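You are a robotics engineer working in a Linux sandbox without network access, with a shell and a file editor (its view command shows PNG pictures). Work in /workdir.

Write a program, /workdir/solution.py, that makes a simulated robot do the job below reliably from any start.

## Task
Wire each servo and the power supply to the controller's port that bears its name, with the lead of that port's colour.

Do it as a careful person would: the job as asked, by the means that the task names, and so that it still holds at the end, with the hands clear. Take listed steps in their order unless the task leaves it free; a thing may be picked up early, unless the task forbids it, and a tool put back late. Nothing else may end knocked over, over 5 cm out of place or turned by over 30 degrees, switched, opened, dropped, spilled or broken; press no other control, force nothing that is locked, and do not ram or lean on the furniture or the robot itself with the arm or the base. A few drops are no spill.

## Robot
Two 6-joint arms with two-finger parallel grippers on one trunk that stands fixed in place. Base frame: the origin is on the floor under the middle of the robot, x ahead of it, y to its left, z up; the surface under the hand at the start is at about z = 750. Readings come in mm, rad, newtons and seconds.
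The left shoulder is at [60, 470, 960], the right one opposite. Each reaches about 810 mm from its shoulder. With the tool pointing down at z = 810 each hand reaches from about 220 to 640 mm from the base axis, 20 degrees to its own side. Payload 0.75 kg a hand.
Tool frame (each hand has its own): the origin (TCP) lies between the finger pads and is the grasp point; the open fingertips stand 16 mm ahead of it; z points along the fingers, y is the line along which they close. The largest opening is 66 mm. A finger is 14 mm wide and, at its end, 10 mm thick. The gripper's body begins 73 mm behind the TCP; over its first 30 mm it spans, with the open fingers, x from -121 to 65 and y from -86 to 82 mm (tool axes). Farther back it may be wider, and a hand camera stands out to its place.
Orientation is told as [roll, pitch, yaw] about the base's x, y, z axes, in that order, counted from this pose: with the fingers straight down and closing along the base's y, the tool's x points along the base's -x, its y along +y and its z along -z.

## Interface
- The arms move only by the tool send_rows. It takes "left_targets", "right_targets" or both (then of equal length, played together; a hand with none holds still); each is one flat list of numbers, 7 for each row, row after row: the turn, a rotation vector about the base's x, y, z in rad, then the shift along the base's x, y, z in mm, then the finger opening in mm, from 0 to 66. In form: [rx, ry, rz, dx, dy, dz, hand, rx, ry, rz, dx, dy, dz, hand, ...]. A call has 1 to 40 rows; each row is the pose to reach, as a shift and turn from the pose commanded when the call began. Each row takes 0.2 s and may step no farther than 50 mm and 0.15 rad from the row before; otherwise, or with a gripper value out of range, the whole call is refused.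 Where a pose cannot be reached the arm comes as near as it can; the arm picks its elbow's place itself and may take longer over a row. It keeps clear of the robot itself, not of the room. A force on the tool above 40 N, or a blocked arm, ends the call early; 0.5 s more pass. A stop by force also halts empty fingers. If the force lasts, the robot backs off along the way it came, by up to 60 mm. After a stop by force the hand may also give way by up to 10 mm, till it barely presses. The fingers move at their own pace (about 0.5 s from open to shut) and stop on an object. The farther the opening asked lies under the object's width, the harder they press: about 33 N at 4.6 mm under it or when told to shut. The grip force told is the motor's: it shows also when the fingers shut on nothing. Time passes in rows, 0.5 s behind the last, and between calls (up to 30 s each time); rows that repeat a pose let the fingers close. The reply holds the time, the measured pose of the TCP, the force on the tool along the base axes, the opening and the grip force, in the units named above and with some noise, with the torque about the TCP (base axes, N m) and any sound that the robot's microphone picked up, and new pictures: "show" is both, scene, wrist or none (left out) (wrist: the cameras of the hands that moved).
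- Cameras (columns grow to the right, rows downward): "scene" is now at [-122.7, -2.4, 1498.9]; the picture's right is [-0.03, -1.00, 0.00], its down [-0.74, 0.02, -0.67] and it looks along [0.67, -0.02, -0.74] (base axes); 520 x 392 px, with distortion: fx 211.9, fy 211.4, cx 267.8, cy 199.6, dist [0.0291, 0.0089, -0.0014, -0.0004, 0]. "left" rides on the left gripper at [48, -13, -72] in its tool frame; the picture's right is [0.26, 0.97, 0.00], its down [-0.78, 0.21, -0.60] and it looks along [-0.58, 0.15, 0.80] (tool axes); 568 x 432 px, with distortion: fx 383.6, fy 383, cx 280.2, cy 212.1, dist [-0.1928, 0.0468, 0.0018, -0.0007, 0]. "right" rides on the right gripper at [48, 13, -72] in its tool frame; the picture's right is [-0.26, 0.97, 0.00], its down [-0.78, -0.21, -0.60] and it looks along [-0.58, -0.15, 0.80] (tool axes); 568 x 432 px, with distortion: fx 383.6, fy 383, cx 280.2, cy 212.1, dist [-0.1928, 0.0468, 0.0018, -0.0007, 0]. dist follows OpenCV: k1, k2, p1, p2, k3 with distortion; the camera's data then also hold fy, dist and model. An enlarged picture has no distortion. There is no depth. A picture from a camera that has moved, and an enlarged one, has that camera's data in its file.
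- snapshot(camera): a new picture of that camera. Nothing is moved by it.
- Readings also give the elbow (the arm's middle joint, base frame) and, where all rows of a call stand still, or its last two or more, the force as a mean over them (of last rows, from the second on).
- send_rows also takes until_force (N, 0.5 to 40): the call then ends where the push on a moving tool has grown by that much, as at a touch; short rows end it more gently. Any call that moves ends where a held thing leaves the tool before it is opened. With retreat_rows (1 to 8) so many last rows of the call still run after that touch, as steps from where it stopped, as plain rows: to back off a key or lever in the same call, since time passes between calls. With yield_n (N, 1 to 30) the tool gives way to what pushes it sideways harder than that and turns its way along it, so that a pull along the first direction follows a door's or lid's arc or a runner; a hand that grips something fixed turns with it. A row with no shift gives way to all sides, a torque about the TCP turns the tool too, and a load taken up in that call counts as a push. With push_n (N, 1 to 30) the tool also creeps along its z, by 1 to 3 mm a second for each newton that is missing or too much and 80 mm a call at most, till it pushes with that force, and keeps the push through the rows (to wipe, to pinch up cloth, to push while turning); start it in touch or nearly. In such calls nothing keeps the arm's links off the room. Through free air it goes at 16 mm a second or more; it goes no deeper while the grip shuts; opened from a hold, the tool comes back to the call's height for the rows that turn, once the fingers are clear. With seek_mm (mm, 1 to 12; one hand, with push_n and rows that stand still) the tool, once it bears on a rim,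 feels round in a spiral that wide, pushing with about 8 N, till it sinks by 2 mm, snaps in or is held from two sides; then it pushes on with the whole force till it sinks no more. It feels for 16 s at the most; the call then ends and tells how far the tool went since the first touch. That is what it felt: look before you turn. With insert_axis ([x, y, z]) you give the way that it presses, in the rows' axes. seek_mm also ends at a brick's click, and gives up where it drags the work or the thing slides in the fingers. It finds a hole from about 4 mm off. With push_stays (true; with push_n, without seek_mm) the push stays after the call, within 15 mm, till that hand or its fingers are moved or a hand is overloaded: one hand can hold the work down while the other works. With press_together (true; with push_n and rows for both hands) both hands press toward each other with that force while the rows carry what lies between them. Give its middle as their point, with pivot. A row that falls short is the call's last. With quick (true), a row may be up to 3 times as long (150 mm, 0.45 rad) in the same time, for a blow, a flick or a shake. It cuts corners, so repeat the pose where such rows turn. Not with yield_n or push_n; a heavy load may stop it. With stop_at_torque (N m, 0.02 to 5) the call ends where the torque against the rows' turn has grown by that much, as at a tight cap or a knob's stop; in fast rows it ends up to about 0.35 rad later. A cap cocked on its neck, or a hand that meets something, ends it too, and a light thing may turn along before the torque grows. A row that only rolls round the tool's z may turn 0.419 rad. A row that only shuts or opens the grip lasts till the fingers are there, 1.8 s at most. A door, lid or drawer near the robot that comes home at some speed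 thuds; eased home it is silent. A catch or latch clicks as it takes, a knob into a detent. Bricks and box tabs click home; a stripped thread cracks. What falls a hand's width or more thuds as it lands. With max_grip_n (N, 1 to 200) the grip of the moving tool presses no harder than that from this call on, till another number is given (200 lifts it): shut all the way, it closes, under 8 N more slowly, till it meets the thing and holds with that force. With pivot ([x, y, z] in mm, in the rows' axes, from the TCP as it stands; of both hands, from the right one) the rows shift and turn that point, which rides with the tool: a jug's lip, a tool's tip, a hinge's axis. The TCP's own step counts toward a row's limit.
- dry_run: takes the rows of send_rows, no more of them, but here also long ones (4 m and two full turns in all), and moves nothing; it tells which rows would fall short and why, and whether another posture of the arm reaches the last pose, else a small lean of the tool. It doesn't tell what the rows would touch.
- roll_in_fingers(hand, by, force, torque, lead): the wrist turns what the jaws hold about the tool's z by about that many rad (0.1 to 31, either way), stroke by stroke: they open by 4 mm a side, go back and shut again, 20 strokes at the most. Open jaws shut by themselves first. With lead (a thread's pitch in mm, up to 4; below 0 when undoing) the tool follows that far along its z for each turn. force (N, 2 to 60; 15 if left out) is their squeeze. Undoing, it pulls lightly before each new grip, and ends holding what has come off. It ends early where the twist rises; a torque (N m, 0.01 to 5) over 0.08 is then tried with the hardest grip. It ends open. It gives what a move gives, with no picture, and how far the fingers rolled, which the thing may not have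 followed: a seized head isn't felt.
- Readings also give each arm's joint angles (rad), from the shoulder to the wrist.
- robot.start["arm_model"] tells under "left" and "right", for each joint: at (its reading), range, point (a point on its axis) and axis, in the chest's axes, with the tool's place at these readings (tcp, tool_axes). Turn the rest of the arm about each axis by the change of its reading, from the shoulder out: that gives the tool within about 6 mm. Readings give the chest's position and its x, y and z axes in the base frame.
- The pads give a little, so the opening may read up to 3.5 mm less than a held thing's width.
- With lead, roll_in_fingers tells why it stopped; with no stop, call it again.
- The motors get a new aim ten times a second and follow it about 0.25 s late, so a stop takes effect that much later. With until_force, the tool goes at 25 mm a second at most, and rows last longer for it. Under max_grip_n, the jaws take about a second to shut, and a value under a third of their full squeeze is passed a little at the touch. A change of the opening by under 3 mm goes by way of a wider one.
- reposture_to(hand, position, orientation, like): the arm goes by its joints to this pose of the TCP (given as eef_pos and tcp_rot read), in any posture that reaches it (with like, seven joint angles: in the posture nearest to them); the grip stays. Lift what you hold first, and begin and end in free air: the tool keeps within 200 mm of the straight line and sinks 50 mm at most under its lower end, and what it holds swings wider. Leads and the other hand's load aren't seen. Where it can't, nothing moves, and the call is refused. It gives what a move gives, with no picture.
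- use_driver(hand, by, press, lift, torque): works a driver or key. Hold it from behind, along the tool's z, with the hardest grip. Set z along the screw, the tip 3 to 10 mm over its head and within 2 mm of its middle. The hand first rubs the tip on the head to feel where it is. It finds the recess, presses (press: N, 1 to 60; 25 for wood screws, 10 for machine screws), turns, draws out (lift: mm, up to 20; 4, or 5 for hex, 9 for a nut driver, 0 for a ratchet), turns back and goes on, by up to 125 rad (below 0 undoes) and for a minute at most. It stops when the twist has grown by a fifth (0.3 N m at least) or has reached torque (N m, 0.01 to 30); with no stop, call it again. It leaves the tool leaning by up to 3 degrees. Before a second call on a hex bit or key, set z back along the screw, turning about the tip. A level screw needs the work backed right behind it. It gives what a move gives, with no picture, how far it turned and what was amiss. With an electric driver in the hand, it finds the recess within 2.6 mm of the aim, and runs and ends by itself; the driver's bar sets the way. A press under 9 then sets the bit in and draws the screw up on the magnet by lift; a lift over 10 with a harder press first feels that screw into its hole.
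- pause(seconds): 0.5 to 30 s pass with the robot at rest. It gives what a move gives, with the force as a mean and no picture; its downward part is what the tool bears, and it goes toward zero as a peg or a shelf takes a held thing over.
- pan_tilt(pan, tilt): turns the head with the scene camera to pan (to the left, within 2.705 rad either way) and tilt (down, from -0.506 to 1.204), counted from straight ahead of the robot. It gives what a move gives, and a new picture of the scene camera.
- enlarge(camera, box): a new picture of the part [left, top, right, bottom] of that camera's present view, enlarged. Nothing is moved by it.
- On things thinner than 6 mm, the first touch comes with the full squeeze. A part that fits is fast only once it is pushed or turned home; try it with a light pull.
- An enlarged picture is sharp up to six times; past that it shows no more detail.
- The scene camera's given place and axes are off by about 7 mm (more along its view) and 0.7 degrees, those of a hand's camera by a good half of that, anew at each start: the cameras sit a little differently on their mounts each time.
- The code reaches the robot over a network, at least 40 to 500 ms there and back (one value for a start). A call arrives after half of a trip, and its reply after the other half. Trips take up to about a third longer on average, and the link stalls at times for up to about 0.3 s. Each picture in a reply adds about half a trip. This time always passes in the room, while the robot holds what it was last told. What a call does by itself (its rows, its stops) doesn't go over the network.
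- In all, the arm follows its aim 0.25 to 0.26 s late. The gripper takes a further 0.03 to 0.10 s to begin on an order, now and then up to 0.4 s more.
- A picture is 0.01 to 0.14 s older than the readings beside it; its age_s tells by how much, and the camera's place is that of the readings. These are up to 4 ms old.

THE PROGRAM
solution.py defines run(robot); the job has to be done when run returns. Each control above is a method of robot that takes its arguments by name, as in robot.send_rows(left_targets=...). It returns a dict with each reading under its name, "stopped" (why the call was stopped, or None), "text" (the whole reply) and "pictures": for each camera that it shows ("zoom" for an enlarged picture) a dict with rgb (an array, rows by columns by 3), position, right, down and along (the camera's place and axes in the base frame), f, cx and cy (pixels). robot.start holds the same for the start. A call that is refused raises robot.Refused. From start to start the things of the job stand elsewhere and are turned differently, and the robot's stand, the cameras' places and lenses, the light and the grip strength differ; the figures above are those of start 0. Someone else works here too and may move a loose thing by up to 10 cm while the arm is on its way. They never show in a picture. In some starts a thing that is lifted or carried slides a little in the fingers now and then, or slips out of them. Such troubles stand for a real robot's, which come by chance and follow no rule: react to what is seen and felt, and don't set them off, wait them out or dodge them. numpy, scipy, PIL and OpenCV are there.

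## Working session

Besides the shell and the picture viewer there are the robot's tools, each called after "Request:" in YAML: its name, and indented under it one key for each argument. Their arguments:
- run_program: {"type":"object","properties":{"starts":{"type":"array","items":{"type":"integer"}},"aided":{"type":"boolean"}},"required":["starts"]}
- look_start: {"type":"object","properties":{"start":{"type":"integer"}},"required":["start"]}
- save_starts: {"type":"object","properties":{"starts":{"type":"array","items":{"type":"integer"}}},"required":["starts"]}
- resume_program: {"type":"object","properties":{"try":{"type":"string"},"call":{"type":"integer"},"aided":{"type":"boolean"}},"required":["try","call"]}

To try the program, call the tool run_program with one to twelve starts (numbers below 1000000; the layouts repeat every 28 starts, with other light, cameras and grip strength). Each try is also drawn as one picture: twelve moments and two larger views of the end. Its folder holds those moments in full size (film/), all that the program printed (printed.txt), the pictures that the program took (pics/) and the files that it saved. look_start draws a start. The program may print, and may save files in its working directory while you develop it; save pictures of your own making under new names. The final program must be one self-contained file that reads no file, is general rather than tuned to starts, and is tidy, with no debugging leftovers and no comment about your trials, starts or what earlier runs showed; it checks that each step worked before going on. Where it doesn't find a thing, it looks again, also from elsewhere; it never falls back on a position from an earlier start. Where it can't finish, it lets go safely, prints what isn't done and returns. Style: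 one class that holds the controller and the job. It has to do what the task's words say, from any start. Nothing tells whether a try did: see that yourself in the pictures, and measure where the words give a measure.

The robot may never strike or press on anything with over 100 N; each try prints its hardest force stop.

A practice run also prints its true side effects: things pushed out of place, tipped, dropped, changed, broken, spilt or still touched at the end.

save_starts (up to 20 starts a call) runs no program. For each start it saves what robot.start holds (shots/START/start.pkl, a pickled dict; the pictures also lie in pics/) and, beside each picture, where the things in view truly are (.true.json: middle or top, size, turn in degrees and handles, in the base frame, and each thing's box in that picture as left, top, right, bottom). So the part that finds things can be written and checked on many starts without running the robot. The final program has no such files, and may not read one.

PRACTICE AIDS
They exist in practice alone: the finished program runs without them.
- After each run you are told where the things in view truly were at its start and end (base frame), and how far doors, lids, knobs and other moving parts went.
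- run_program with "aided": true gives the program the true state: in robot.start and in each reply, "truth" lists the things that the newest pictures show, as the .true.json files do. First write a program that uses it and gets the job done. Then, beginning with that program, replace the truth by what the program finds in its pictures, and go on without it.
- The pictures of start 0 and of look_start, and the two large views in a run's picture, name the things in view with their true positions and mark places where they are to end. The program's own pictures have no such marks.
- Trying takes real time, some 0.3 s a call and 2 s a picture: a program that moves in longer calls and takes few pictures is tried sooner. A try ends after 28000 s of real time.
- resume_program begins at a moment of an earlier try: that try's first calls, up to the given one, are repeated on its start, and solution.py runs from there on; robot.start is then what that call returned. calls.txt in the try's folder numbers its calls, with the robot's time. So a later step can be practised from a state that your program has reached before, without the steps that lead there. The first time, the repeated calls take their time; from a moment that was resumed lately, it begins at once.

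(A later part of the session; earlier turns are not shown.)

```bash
    def see_plug(self, hand, colour, expected):
        """The pose of the plug nearest to where it is expected."""
        view = self.look(hand)
        xs, ys = (np.arange(middle - 45, middle + 45) for middle in expected[:2, 3])
        for guess in [expected] + [plug.pose for plug in find_plugs([view], colour, xs, ys)]:
            found = track(view, body_outline(colour, view.fingers), guess, spread((5, 5, 6), (3, 3, 2.5)), 1.5)
            log("  see", colour, found.pose[:3, 3], angles(found.pose), found.count, round(found.share, 2))  # dev
            show("see", view, carry(found.pose, body_outline(colour, view.fingers)(view, found.pose)[:, :3]))  # dev
            if found.count > 30 and found.share > 0.6:
                return levelled(found.pose)
        raise Trouble(f"the {colour} plug is not where it was")

    def see_held(self, hand):
        """Measure how the plug sits in the fingers."""
        held, view = self.arms[hand].held, self.look(hand)
        outline_of = body_outline(held.colour, view.fingers)
        for sigma, share in ((spread(2.5, 1.5), 0.8), (spread(8, 4), 0.65)):
            found = track(view, outline_of, view.tool @ held.pose, sigma, 1.5)
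            rel = inverse(view.tool) @ found.pose  # dev
            log("  held", rel[:3, 3], angles(TOOL_DOWN @ rel[:3, :3]), found.count, round(found.share, 2), "at", found.pose[:3, 3], "w", view.opening)  # dev
            show("held", view, carry(found.pose, outline_of(view, found.pose)[:, :3]))  # dev
            if found.count > 22 and found.share > share:
                held.pose = inverse(view.tool) @ found.pose
                break
        return view

    # Handling a plug.

    def hover(self, hand, tool, opening):
        self.rise(hand)
        self.arms[hand].opening = opening
        hover = drawn_back(tool, 50)
        self.go(hand, shifted(hover, (0, 0, SAFE_Z - hover[2, 3])), 20)
        self.go(hand, hover, 4)

    def pick(self, hand, colour, place, grip, boxes):
        """Come down on a plug, looking at it on the way, and shut the fingers on it."""
        tool = tool_for(place, grip)
        self.hover(hand, tool, grip.opening)
        for height in (14, 0):
            before, place = place, self.see_plug(hand, colour, place)
            tool = tool_for(place, grip)
            if (np.abs(twist_between(before, place) / spread(20, 12)).max() > 1
                    or clearance(tool, grip.opening, boxes) < 1 or self.strain(hand, tool) > 1.25):
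                raise Trouble(f"the {colour} plug lies otherwise than it seemed")
            if height:
                self.run_up(hand, drawn_back(tool, height), 22 * tool[:3, 2], 1.5)
        self.go(hand, tool, 1.0)
        seat = inverse(self.tool(hand)) @ place
        self.grip(hand, 0)
        log("  closed", self.width(hand), "before", seat[:3, 3], angles(TOOL_DOWN @ seat[:3, :3]))  # dev
        if not 10 < self.width(hand) < 17:
            raise Trouble(f"the fingers did not shut squarely on the {colour} plug")
        self.arms[hand].held = Record(colour=colour, pose=squared(seat))

    def lift(self, hand):
        """Lift the held plug backward, out from under any cable and away from the rail."""
        self.go(hand, drawn_back(self.tool(hand), 30))
        self.see_held(hand)
        plug = self.tool(hand) @ self.arms[hand].held.pose
        self.go(hand, shifted(self.tool(hand), (min(0, -70 - plug[0, 3]), 0, CARRY_Z - plug[2, 3])), 12)

    def holding_at(self, hand, socket, short):
        """The tool's pose that puts the held plug so far short of being home."""
        home = socket_pose(socket) @ inverse(self.arms[hand].held.pose)
        others = [Record(**{**vars(other), "taken": other.taken and other is not socket}) for other in self.sockets]
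        if clearance(home, 16, obstacles(others)) < 1.5 or self.strain(hand, home) > 1.25:
            raise Trouble(f"the {socket.colour} plug sits badly in the fingers")
        return shifted(home, -short * X)

    def insert(self, hand, socket):
        held = self.arms[hand].held
        self.go(hand, shifted(self.holding_at(hand, socket, 55), (CARRY_Z - SOCKET_Z) * Z), 6)
        self.see_held(hand)
        nearby = [other for other in self.sockets if abs(other.y - socket.y) < 3.5 * PORT_PITCH]
        for seek in (4, 4, 6):
            self.go(hand, self.holding_at(hand, socket, 34), 3)
            for short, within in ((22, 2.0), (15, 1.0)):
                self.run_up(hand, self.holding_at(hand, socket, short), 20 * X, within)
                view = self.see_held(hand)
                self.learn(hand, view, nearby, [carry(view.tool @ held.pose, box_corners(-BODY - 1, BODY + (NOSE + 1, 1, 1)))])
            self.run_up(hand, self.holding_at(hand, socket, 11.5), 22 * X, 0.5)
            if self.push_home(hand, seek):
                return
            self.shift(hand, np.r_[0, 0, 0, -26, 0, 0])
            self.see_held(hand)
        raise Trouble(f"the {socket.colour} plug did not go in")

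    def push_home(self, hand, seek):
        """Push the held plug in; it is home if it has gone all the way and stays under a light pull."""
        held = self.arms[hand].held
        self.send(hand, np.zeros((2, 6)), push_n=15, seek_mm=seek, insert_axis=self.rail[:3, 0].tolist())
        log("  pushed", (self.tool(hand) @ held.pose)[:3, 3])  # dev
        self.shift(hand, np.r_[0, 0, 0, -3, 0, 0])
        self.see_held(hand)
        short = SEATED_X - (self.tool(hand) @ held.pose)[0, 3]
        log("  pulled; short", short, self.reply[hand + "_wrist_force"])  # dev
        return short < 3

    def let_go(self, hand):
        self.arms[hand].held = None
        self.grip(hand, 28)
        self.shift(hand, self.way_to(hand, drawn_back(self.tool(hand), 40)))

    def lay_down(self, hand, spot):
        """Put the held plug on the table at a spot and let it go."""
        held, tool = self.arms[hand].held, self.tool(hand)
        plug = tool @ held.pose
        place = pose(turn(heading(plug) * Z), (*spot, BODY[2] + 1))
        down = tool_for(place, Record(pose=inverse(held.pose), floor=1.5, opening=28))
        if plug[2, 2] < np.cos(np.radians(25)):
            down = tool_for(pose(plug[:3, :3], (*spot, BODY[0])), Record(pose=inverse(held.pose), floor=1.5, opening=28))
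        self.go(hand, shifted(down, max(20, tool[2, 3] - down[2, 3]) * Z))
        self.go(hand, down, 2.5)
        self.let_go(hand)

    # The steps of the job.

    def connect(self, step):
        self.sight(step.hand, pose(None, (-70, step.socket.y, CARRY_Z - 10)) @ gripping(step.grip.pitch))
        self.pick(step.hand, step.colour, step.place, step.grip, obstacles(self.sockets))
        self.lift(step.hand)
        self.insert(step.hand, step.socket)
        self.let_go(step.hand)

    def reseat(self, step):
        """Push home again a plug that has been drawn partly out."""
        step.socket.taken = False
        self.sight(step.hand, pose(None, (-70, step.socket.y, CARRY_Z - 10)) @ gripping(step.grip.pitch))
        self.pick(step.hand, step.colour, step.place, step.grip, obstacles(self.sockets))
        self.push_home(step.hand, 1)
        self.let_go(step.hand)

    def move_plug(self, step):
        self.pick(step.hand, step.colour, step.place, step.grip, obstacles(self.sockets))
        self.go(step.hand, drawn_back(self.tool(step.hand), 16))
        self.lay_down(step.hand, step.spot)

    def drag_cable(self, step):
        """Draw a plug that cannot be gripped into the open by its cable."""
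        hand, tool = step.hand, tool_for(step.place, step.grip)
        self.hover(hand, tool, step.grip.opening)
        self.run_up(hand, drawn_back(tool, 14), 22 * tool[:3, 2], 1.5)
        self.go(hand, tool, 1.5)
        self.grip(hand, 0)
        log("  pinched", self.width(hand))  # dev
        show("pinch", self.look(hand))  # dev
        if not 0.8 < self.width(hand) < 6:
            raise Trouble(f"the fingers did not shut on the {step.colour} cable alone")
        self.go(hand, drawn_back(tool, 12))
        self.go(hand, shifted(tool, (*step.spot - step.place[:2, 3], 10)))
        self.go(hand, shifted(tool, (*step.spot - step.place[:2, 3], 3)), 3)
        self.let_go(hand)

    # Planning.

    def around(self, plug):
        """The points of the leads near a plug, other than the plug itself."""
        own = self.leads[plug.colour]
        own = own[(np.linalg.norm(own[:, :2] - plug.pose[:2, 3], axis=1) > 36) | (own[:, 2] > 10)]
        points = np.vstack([own] + [self.leads[colour] for colour in HUES if colour != plug.colour])
        return points[np.linalg.norm(points[:, :2] - plug.pose[:2, 3], axis=1) < 200]

    def cheapest(self, steps, points, boxes):
        """The step that costs least once reach, room, crowding and earlier failures are counted."""
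        steps, checked = sorted(steps, key=lambda step: step.cost), []
        while steps or checked:
            checked.sort(key=lambda step: step.cost)
            if checked and (not steps or checked[0].cost <= steps[0].cost):
                step = checked.pop(0)
                tool = tool_for(step.place, step.grip)
                if self.can_pass(step.hand, [drawn_back(tool, 130), shifted(tool, (-3, 0, -3))]):
                    return step
                checked = [other for other in checked if other.grip.pose is not step.grip.pose]
                continue
            step = steps.pop(0)
            tool = tool_for(step.place, step.grip)
            effort = self.strain(step.hand, tool, drawn_back(tool, 50))
            room = clearance(tool, step.grip.opening, boxes) if effort < 1 else 0
            overhang = self.overhang(tool, step.grip.opening)
            if room > 3 and overhang < 15:
                step.cost += effort + max(0, 8 - room) / 6 + max(0, overhang + 10) / 8 + crowding(tool, step.grip, points)
                step.cost += sum(1.0 + 2.0 * (old.grip is step.grip) for old in self.tried
                                 if old.action == step.action and np.linalg.norm(old.place[:3, 3] - step.place[:3, 3]) < 15)
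                checked.append(step)
        return None

    def overhang(self, tool, opening):
        """How far the low parts of the hand reach toward the robot's own base."""
        points = carry(self.rail @ tool, hand_points(round(opening)))
        return BASE_FRONT - points[points[:, 2] < BASE_TOP, 0].min(initial=1000)

    def insertions(self, socket):
        """The hands and grips with which a plug can be put into a socket, each with its cost."""
        boxes, costs = obstacles(self.sockets), {}
        for hand, grip in product(HANDS, grips(PITCHES)):
            key = hand, grip.settled.tobytes()
            if key not in costs:
                home = socket_pose(socket) @ grip.settled
                effort = self.strain(hand, home)
                costs[key] = effort if effort < 1 and clearance(home, 28, boxes) > 3 else None
            if costs[key] is not None:
                yield hand, grip, costs[key] + grip.cost

    def free_spot(self, colour, place, hand, tool, tail=0.0):
        """An open place on the table to which a hand can take what it grips; a plug trails by tail."""
        others = np.vstack([self.leads[other] for other in HUES if other != colour])
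        anchors = [(-60, socket.y) for socket in self.sockets if socket.colour == colour and socket.taken]

        def cost(spot):
            way = spot - place[:2, 3]
            plug = spot - tail * unit(way)
            near = np.exp(-((others[:, :2] - plug) ** 2).sum(1) / 25 ** 2) @ (others[:, 2] + 8) / 400
            there = shifted(tool, (*way, 0))
            return (near + abs(np.linalg.norm(way) - 60) / 80 + abs(plug[0] + 100) / 40 + 3 * self.strain(hand, there)
                    + max(0, self.overhang(there, 28) + 20) / 4
                    + sum(max(0, np.linalg.norm(spot - anchor) + tail - 0.75 * CABLE_LENGTH) / 10 for anchor in anchors))

        return min((np.array([x, place[1, 3] + dy]) for x, dy in product(np.arange(-175.5, -70, 15), range(-120, 121, 20))), key=cost)

    def step_for(self, plug, socket):
        """Connect a plug if it can be gripped well; else move it, or else drag it by its cable."""
        boxes, points, colour = obstacles(self.sockets), self.around(plug), plug.colour
        best = self.cheapest([Record(action=self.connect, hand=hand, grip=grip, cost=cost, place=plug.pose)
                              for hand, grip, cost in self.insertions(socket)], points, boxes)
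        moves = sum(old.colour == colour and old.action != self.connect for old in self.tried)
        if not best or best.cost > 3.5 + moves:
            move = self.cheapest([Record(action=self.move_plug, hand=hand, grip=grip, cost=3 + moves + grip.cost, place=plug.pose)
                                  for hand, grip in product(HANDS, grips((-12, 0, 12, 24, 34)))], points, boxes)
            pieces = cable_pieces(plug, self.leads[colour])[1:]
            others = np.vstack([self.leads[other] for other in HUES if other != colour])
            drag = self.cheapest([Record(action=self.drag_cable, hand=hand, grip=grip, cost=4 + moves + grip.cost + k / 6, place=piece)
                                  for hand, grip, (k, piece) in product(HANDS, pinches(), enumerate(pieces))], others, boxes)
            best = min(filter(None, (best, move, drag)), key=lambda step: step.cost, default=None)
        if best:
            best.colour, best.socket = colour, socket
            if best.action != self.connect:
                best.spot = self.free_spot(colour, best.place, best.hand, tool_for(best.place, best.grip),
                                           np.linalg.norm(best.place[:2, 3] - plug.pose[:2, 3]))
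        return best

    def next_step(self):
        for socket in self.sockets:
            if socket.taken and socket.short > 1.0:
                socket.taken = False
                steps = [Record(action=self.reseat, hand=hand, grip=grip, cost=cost, place=socket_pose(socket, socket.short),
                                colour=socket.colour, socket=socket) for hand, grip, cost in self.insertions(socket)]
                step = self.cheapest(steps, np.zeros((0, 3)), obstacles(self.sockets))
                socket.taken = True
                if step:
                    return step
        steps = []
        for plug in self.loose:
            free = self.free_sockets(plug.colour)
            mates = [other.pose[:2, 3] for other in self.loose if other.colour == plug.colour and other is not plug]
            socket = free[-1] if any(mate[1] < plug.pose[1, 3] for mate in mates) else free[0]
            step = self.step_for(plug, socket)
            if step:
                step.rank = 0.3 * min(step.cost, 6) - plug.pose[0, 3] / 60 + 0.7 * len(mates)
                step.rank += sum(max(0, np.linalg.norm(mate - (-60, socket.y)) - 0.9 * CABLE_LENGTH) / 150 for mate in mates)
                if step.action == self.connect:
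                    step.rank += sum(3 * np.exp(-((other.pose[1, 3] - socket.y) / 55) ** 2 - (max(0, -90 - other.pose[0, 3]) / 50) ** 2)
                                     for other in self.loose if other is not plug)
                step.rank += sum(old.failed and old.colour == plug.colour for old in self.tried)
                steps.append(step)
                log("   option", step.action.__name__, plug.colour, plug.pose[:2, 3], step.hand, step.grip.par, step.cost, step.rank)  # dev
        return min(steps, key=lambda step: step.rank, default=None)

    # The job.

    def recover(self, hand):
        """Put down what a hand holds, and get it clear."""
        try:
            if self.arms[hand].held:
                tool, held = self.tool(hand), self.arms[hand].held
                self.go(hand, shifted(tool, (min(0, -75 - tool[0, 3]), 0, 0)))
                self.lay_down(hand, self.free_spot(held.colour, self.tool(hand), hand, self.tool(hand)))
                return
        except Trouble as trouble:
            log("TROUBLE in recover", trouble)  # dev
        self.let_go(hand)

    def run(self):
        for hand in HANDS:
            self.park(hand)
        self.find_rail()
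        for hand in HANDS:
            self.calibrate(hand)
            self.park(hand)
        self.survey()
        while len(self.tried) < 22 and (step := self.next_step()):
            log("STEP", step.action.__name__, step.hand, step.colour, step.place[:3, 3], "->", step.socket.y, step.grip.par, step.cost, getattr(step, "spot", ""), "t", self.reply["clock"])  # dev
            step.failed = False
            self.tried.append(step)
            try:
                step.action(step)
            except Trouble as trouble:
                log("TROUBLE", trouble)  # dev
                step.failed = True
                self.recover(step.hand)
            self.park(step.hand)
            self.survey()
        print("steps", len(self.tried), "failed", sum(s.failed for s in self.tried), "short:", [s.short and round(float(s.short), 1) for s in self.sockets])


def run(robot):
    robot = Recorder(robot)  # dev
    Wiring(robot).run()
E
python3 - <<'E'
s=open('/workdir/dev/p1_geometry.py').read()
s=s.replace('CARRY_Z, SAFE_Z = 82.0, 145.0\n','CARRY_Z, SAFE_Z = 82.0, 145.0\nBASE_FRONT, BASE_TOP = 170.0, 840.0\nPITCHES = (13, 18, 23, 28, 33)\n')
open('/workdir/dev/p1_geometry.py','w').write(s)
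E
cat >> dev/devlog.py <<'E'
K=np.array([57.3,57.3,57.3,1,1,1])
def angles(P):
    from scipy.spatial.transform import Rotation
    return np.degrees(Rotation.from_matrix(P[:3,:3]).as_euler('xyz'))
E
sed -i 's/import log, show, Recorder, notes\\n/import log, show, Recorder, notes, K, angles\\n/' tools/build.py
python3 tools/build.py
cat > tools/plan28.py <<'E'
"""Offline: the planner's first options on all layouts, from the true plug poses."""
from common import *
import devlog; devlog.log=lambda *a:None
from p4_job import *
import p4_job
class Fake:
    def __init__(s,st): s.start=st
    def dry_run(s,**k): return dict(text='')
def mk(y,c,port,pale=False): return Record(y=y,colour=c,port=port,round=c=='red',pale=pale,taken=False,short=None)
for n in [int(a) for a in sys.argv[1:]] or range(28):
    st=pickle.load(open(f'shots/{n}/start.pkl','rb')); w=Wiring(Fake(st))
    T=json.load(open(f'shots/{n}/pics/000_scene.true.json'))['things']
    rail,ports=find_controller([w.scene]) if 0 else (None,None)
    b=[t for t in T if t['name']=='fat round brush' ]
    r,_=find_controller([w.scene]); fx=min((423.6,473.6,523.6),key=lambda x:abs(x-r[0,3])); fy=min((-90,-40,10,60,110),key=lambda y:abs(y-r[1,3]))
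    w.rail=pose(None,(fx,fy,750))
    w.sockets=[mk(63,'green',1),mk(21,'red',1),mk(-21,'yellow',1),mk(-63,'blue',1),mk(275.6,'red',0,True),mk(165.6,'blue',0),mk(-175.2,'green',0),mk(-279.6,'yellow',0)]
    w.loose=[Record(colour=t['name'].split()[0],pose=pose(turn(np.radians(t['yaw']+90)*Z),np.array(t['centre'])-(fx,fy,749.5))) for t in T if t['name'].endswith(' plug')]
    w.leads={c:np.zeros((0,3)) for c in HUES}
    t0=time.time(); out=[]
    for p in w.loose:
        free=w.free_sockets(p.colour); mates=[o for o in w.loose if o.colour==p.colour and o is not p]
        s=w.step_for(p,free[-1] if mates and mates[0].pose[1,3]<p.pose[1,3] else free[0])
        if not s or s.cost>1.2: out.append(f"{p.colour[0]}{p.pose[:2,3].round().astype(int)}h{np.degrees(heading(p.pose)):.0f}:"+(f"{s.action.__name__[0]}{s.hand[0].upper()}{s.grip.par[:4]}={s.cost:.1f}".replace(' ','') if s else 'NONE'))
    print(n,fx,fy,len(w.loose),f'{time.time()-t0:.0f}s',*out)
E
python3 tools/plan28.py
```

```text
1218 lines
0 423.6 10 8 2s g[-100  167]h89:mR(34,0,-15,2)=4.6 g[-110 -302]h-91:mR(-12,0,30,2)=5.0 r[-54 194]h92:mL(-12,-8,45,2)=7.6 r[ -37 -275]h-88:NONE y[-135  268]h49:cL(18,0,-30,2)=2.0 y[-136 -171]h-102:cR(18,0,-45,2)=3.6 b[-90 280]h76:cL(18,8,-45,2)=2.9 b[-180 -179]h-100:cL(33,0,-15,2)=2.4
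1 523.6 60 8 2s g[-98 191]h104:mL(0,0,-45,2)=5.6 g[ -94 -270]h-84:cR(18,-8,45,2)=2.9 r[-50 326]h90:cL(18,0,-45,2)=3.1 r[ -49 -143]h-90:cL(33,8,30,2)=2.9 y[-125  308]h91:cL(18,0,-45,2)=3.2 y[-117 -160]h-89:mL(34,0,0,2)=4.0 b[-173  181]h111:cL(18,-8,45,2)=3.6 b[ -39 -263]h-76:cR(28,0,45,2)=3.3
2 423.6 60 8 2s g[-87 215]h86:mL(-12,0,-30,2)=5.6 g[-123 -252]h-92:mL(34,8,0,2)=5.2 r[-48 348]h91:mL(-12,0,0,2)=4.0 r[ -43 -121]h-89:cL(18,8,15,2)=1.4 y[-112  281]h86:mL(-12,0,-15,2)=4.4 y[-106 -185]h-80:mL(24,0,0,2)=3.6 b[-166  204]h88:mL(-12,0,-30,2)=5.2 b[-183 -265]h-92:cR(28,8,-45,2)=4.1
3 523.6 -40 8 2s g[-77 257]h92:mL(0,0,-45,2)=5.6 g[ -60 -211]h-88:cR(18,0,45,2)=2.1 r[-58 347]h92:cL(18,0,-45,2)=2.1 r[ -43 -122]h-90:mR(0,8,45,2)=6.5 y[-30 203]h90:NONE y[ -27 -266]h-92:NONE b[-164  135]h102:cL(18,0,45,2)=3.1
4 423.6 -40 8 2s g[-88 194]h95:cR(33,0,-15,2)=1.4 g[ -51 -274]h-85:mR(12,0,45,2)=5.9 r[-64 310]h93:mL(-12,-8,-30,2)=6.1 r[ -41 -159]h-87:NONE y[-126  354]h92:mL(-12,0,-30,2)=5.1 y[-113 -115]h-88:mL(34,0,0,2)=3.9 b[-141  142]h88:mR(24,0,0,2)=3.1 b[-159 -327]h-92:mR(-12,0,15,2)=4.8
5 473.6 -40 8 2s g[-78 148]h95:cR(33,0,-30,2)=2.4 g[ -38 -319]h-85:cR(23,8,45,2)=4.4 r[-33 293]h90:NONE r[ -30 -177]h-90:NONE y[-148  305]h94:mL(-12,0,-30,2)=4.9 y[-114 -163]h-86:mR(-12,0,30,2)=4.8 b[-173  134]h89:mR(24,0,0,2)=3.1 b[-178 -335]h-91:mR(-12,0,15,2)=4.6
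6 473.6 60 8 2s g[-65 172]h81:cL(18,0,-45,2)=2.1 g[ -91 -295]h-91:mR(0,0,45,2)=5.6 r[-86 274]h94:mL(0,0,-30,2)=4.5 r[ -61 -194]h-85:cL(33,0,15,2)=2.1 y[-143  330]h91:mL(-12,0,0,2)=4.3 y[-133 -139]h-89:mL(24,0,0,2)=3.1 b[-177  175]h95:mL(-12,0,-45,2)=5.9 b[-140 -292]h-85:mR(-12,0,30,2)=4.8
7 523.6 110 8 2s g[-90 210]h86:cL(18,0,-45,2)=2.2 g[-123 -258]h-94:mL(34,8,15,2)=5.5 r[-36 332]h90:mL(24,-8,-45,2)=7.8 r[ -38 -137]h-90:cL(18,8,15,2)=2.7 y[-175  285]h98:mL(-12,0,-15,2)=4.4 y[ -94 -177]h-75:cR(18,0,45,2)=2.1 b[-193  182]h101:mL(-12,0,-30,2)=5.0 b[-174 -284]h-91:cL(33,8,0,-7)=2.7
8 523.6 -40 8 2s g[-74 184]h91:mL(0,0,-45,2)=6.1 g[ -69 -284]h-81:cR(18,-8,30,2)=2.0 r[-47 270]h88:mL(12,-8,-45,2)=6.6 r[ -58 -200]h-90:mR(12,0,45,2)=5.5 y[-153  341]h90:mL(-12,0,-15,2)=4.2 y[-139 -127]h-87:mR(-12,0,30,2)=4.8 b[-22 229]h39:cL(28,0,-15,2)=1.4 b[-169 -193]h-83:mR(-12,0,30,2)=4.8
9 523.6 110 8 2s g[-101  197]h99:mL(-12,0,-30,2)=4.9 g[ -32 -266]h-90:NONE r[-32 293]h87:NONE r[ -58 -176]h-101:cL(28,8,15,2)=2.1 y[-116  378]h89:cL(18,0,-30,2)=1.5 y[-116  -91]h-90:mL(12,0,0,2)=3.1 b[-165  149]h95:mL(-12,0,-30,2)=4.8 b[-121 -318]h-85:mR(-12,0,30,2)=4.8
10 523.6 10 8 2s g[-89 175]h115:mL(-12,0,45,2)=6.3 g[-106 -265]h-76:cR(18,0,45,2)=2.1 r[-44 253]h89:cL(18,-8,-45,2)=3.3 r[ -55 -216]h-91:mR(-12,8,30,2)=5.9 y[-124  174]h97:mL(-12,0,-45,2)=5.9 y[ -61 -291]h-85:cR(18,0,45,2)=2.2 b[-183  234]h90:mL(-12,0,-30,2)=4.8 b[-184 -235]h-90:mR(-12,0,30,2)=4.8
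11 473.6 110 8 2s g[-86 219]h92:mL(0,0,-30,2)=4.5 g[ -72 -250]h-88:mL(34,0,30,2)=5.3 r[-61 317]h89:cL(18,0,-30,2)=3.2 r[ -52 -152]h-86:cL(23,8,-15,2)=1.4 y[-162  294]h90:mL(-12,0,0,2)=4.3 y[-141 -175]h-89:mL(24,0,0,2)=3.1 b[-129  180]h84:mL(-12,0,-15,2)=4.2 b[-121 -289]h-89:mR(0,0,45,2)=5.6
12 523.6 -90 8 2s g[-77 155]h91:cR(33,0,-15,2)=1.9 g[ -86 -314]h-91:cR(18,0,45,2)=2.5 r[-47 334]h91:mL(0,-8,-30,2)=5.8 r[ -37 -135]h-89:mR(12,8,45,2)=6.2 y[-102  261]h83:mL(12,0,-45,2)=5.3 y[ -51 -201]h-90:cR(18,0,45,2)=2.9 b[-168  199]h90:mR(34,0,0,2)=3.5 b[-167 -270]h-90:cR(18,-8,45,2)=2.9
13 473.6 10 8 2s g[-88 132]h91:mR(34,0,-15,2)=4.6 g[ -77 -336]h-89:cR(18,-8,45,2)=3.4 r[-46 324]h88:cL(18,-8,-45,2)=4.0 r[ -66 -145]h-92:cL(33,0,30,2)=2.7 y[-157  280]h94:mL(-12,0,-30,2)=5.0 y[-131 -188]h-87:mR(-12,0,30,2)=4.8 b[-160  164]h89:mR(34,0,0,2)=4.3 b[-179 -305]h-92:mR(-12,0,30,2)=5.1
14 423.6 110 8 2s g[-80 132]h95:mL(0,0,-45,2)=5.6 g[ -56 -336]h-89:mR(-12,8,30,2)=5.9 r[-62 292]h101:mL(0,0,-30,2)=5.4 y[-83 209]h82:cL(18,8,-45,2)=2.9 y[ -67 -258]h-88:mL(34,0,30,2)=5.0 b[-103  284]h84:cL(18,0,-45,2)=3.5
15 523.6 10 8 2s g[-101  165]h96:mL(0,0,-45,2)=5.6 r[-81 285]h95:mL(0,0,-30,2)=4.5 r[-104 -181]h-102:mR(-12,8,45,2)=6.7 y[-133  349]h90:mL(-12,0,-15,2)=4.1 y[-133 -120]h-90:mL(34,0,0,2)=4.0 b[-147  163]h86:mL(-12,0,-30,2)=4.8 b[-175 -305]h-94:mR(-12,0,30,2)=4.8
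16 423.6 110 8 2s g[-69 144]h91:mL(0,0,-45,2)=5.6 g[ -61 -325]h-89:mR(-12,8,30,2)=6.0 r[-34 328]h90:NONE r[ -31 -141]h-90:cL(18,8,15,2)=1.8 y[-164  345]h95:mL(0,0,-15,2)=4.7 y[-126 -123]h-85:mL(12,0,0,2)=3.1 b[-185  204]h95:mL(-12,8,-30,2)=5.7
17 473.6 -40 8 2s g[-126  191]h105:cR(33,0,-15,2)=2.2 g[ -84 -274]h-88:cR(18,-8,45,2)=3.0 r[-38 225]h89:NONE r[ -48 -244]h-91:mR(12,8,45,2)=6.5 y[-30 364]h78:mL(-12,0,0,2)=3.8 y[-111  -88]h-81:mL(34,0,0,2)=3.7 b[-173  127]h95:mR(24,0,0,2)=3.1 b[-130 -341]h-85:cR(18,0,45,2)=2.8
18 423.6 60 8 3s g[-97 191]h92:mL(0,0,-45,2)=5.6 g[ -80 -278]h-88:mR(0,0,45,2)=5.6 r[-58 333]h93:mL(-12,0,0,2)=4.1 r[ -32 -136]h-87:cL(18,8,15,2)=2.4 y[-100  370]h84:cL(18,8,-45,2)=3.3 y[-149  -96]h-95:cR(18,0,-45,2)=3.1 b[-150  195]h89:mL(-12,0,-30,2)=5.1 b[-156 -274]h-91:cR(18,8,-45,2)=4.0
19 473.6 10 8 2s g[-87 206]h90:mL(0,0,-45,2)=5.6 g[-121 -258]h-92:mR(-12,0,30,2)=4.8 r[-81 311]h94:mL(0,0,-30,2)=4.5 r[ -45 -157]h-86:NONE y[-155  291]h101:mL(-12,0,-30,2)=5.1 y[-103 -172]h-74:cR(18,-8,45,2)=3.2 b[-190  163]h116:cL(18,-8,30,2)=2.4 b[ -61 -284]h-87:cR(18,-8,45,2)=4.4
20 473.6 110 8 2s g[-69 138]h84:cL(18,8,-45,2)=3.6 g[-114 -328]h-96:mR(-12,0,45,2)=5.9 r[-51 293]h90:cL(18,0,-45,2)=3.7 y[-131  307]h90:cL(18,0,-45,2)=2.9 y[-134 -162]h-90:mL(24,0,0,2)=3.1 b[-159  132]h90:mL(-12,0,-30,2)=4.9 b[-156 -337]h-90:mR(-12,0,30,2)=4.8
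21 523.6 -40 8 2s g[-76 157]h84:mL(12,0,-45,2)=5.3 g[-126 -310]h-96:mR(-12,0,15,2)=4.1 r[-29 239]h93:NONE r[ -42 -228]h-91:mR(0,8,30,2)=5.7 y[-51 323]h91:mL(-12,0,-15,2)=4.9 y[  19 -125]h-54:NONE b[-144  264]h93:mL(-12,0,-30,2)=4.8 b[-186 -196]h-114:cR(18,8,-45,2)=3.4
22 423.6 60 8 2s g[-78 214]h95:mL(0,0,-45,2)=5.6 g[ -33 -252]h-83:NONE r[-41 279]h88:NONE r[ -77 -187]h-110:cL(33,0,30,2)=2.0 y[-117  379]h89:cL(18,8,-45,2)=3.3 y[-125  -90]h-91:cR(18,0,-45,2)=3.3 b[-155  275]h90:mL(-12,0,-15,2)=4.8
23 523.6 110 8 1s g[-122  174]h106:mL(0,0,-45,2)=5.6 g[ -45 -287]h-83:cR(18,0,45,2)=3.1 r[-57 315]h92:cL(18,0,-45,2)=2.9 r[ -41 -155]h-88:cL(28,8,30,2)=2.8 y[-149  277]h86:cL(18,0,-45,2)=2.7 y[-184 -190]h-94:mL(24,0,0,2)=3.2 b[-95 256]h83:cL(18,8,-30,2)=2.0
24 523.6 10 8 2s g[-106  208]h88:mL(-12,0,-30,2)=4.8 g[-120 -261]h-92:mR(-12,0,30,2)=4.8 r[-47 211]h91:mL(12,-8,-45,2)=6.7 r[ -42 -258]h-89:mR(12,0,45,2)=5.8 y[-141  335]h89:mL(-12,0,-15,2)=4.1 y[-146 -134]h-91:mL(34,0,0,2)=4.1 b[-178  212]h92:mL(-12,0,-30,2)=4.8 b[-165 -257]h-88:mR(-12,0,30,2)=4.8
25 423.6 60 8 2s g[-46 171]h68:cL(18,0,-45,2)=2.3 g[-118 -290]h-95:mR(-12,0,45,2)=5.9 r[-87 279]h91:mL(0,0,-30,2)=4.8 r[ -52 -189]h-86:cL(33,8,0,2)=1.7 y[-92 369]h83:cL(18,8,-45,2)=3.3 y[-151  -96]h-97:cR(18,0,-45,2)=3.0 b[-175  195]h90:mL(-12,0,-30,2)=5.3 b[-177 -274]h-90:cR(23,8,-45,2)=4.2
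26 523.6 110 8 1s g[-104  224]h90:cL(18,0,-45,2)=2.2 g[-101 -245]h-90:mL(34,8,15,2)=5.5 r[-64 323]h91:cL(18,0,-30,2)=2.2 r[ -60 -147]h-89:cL(18,8,0,2)=1.8 y[-184  323]h89:cL(18,0,-45,2)=3.0 y[-122 -139]h-95:mL(24,0,0,2)=3.1 b[-152  217]h89:mL(-12,0,-15,2)=4.1 b[-163 -251]h-92:cL(33,0,0,2)=1.3
27 473.6 10 8 2s g[-94 144]h95:mR(34,0,-30,2)=5.4 g[ -53 -324]h-85:cR(18,0,45,2)=2.2 r[-86 261]h95:mL(0,0,-45,2)=5.6 r[ -42 -207]h-85:NONE y[-141  333]h91:mL(-12,0,-15,2)=4.4 y[-134 -136]h-89:mL(34,0,0,2)=3.6 b[-179  156]h94:cL(18,-8,45,2)=3.8 b[-143 -312]h-86:mR(-12,0,15,2)=4.3
```

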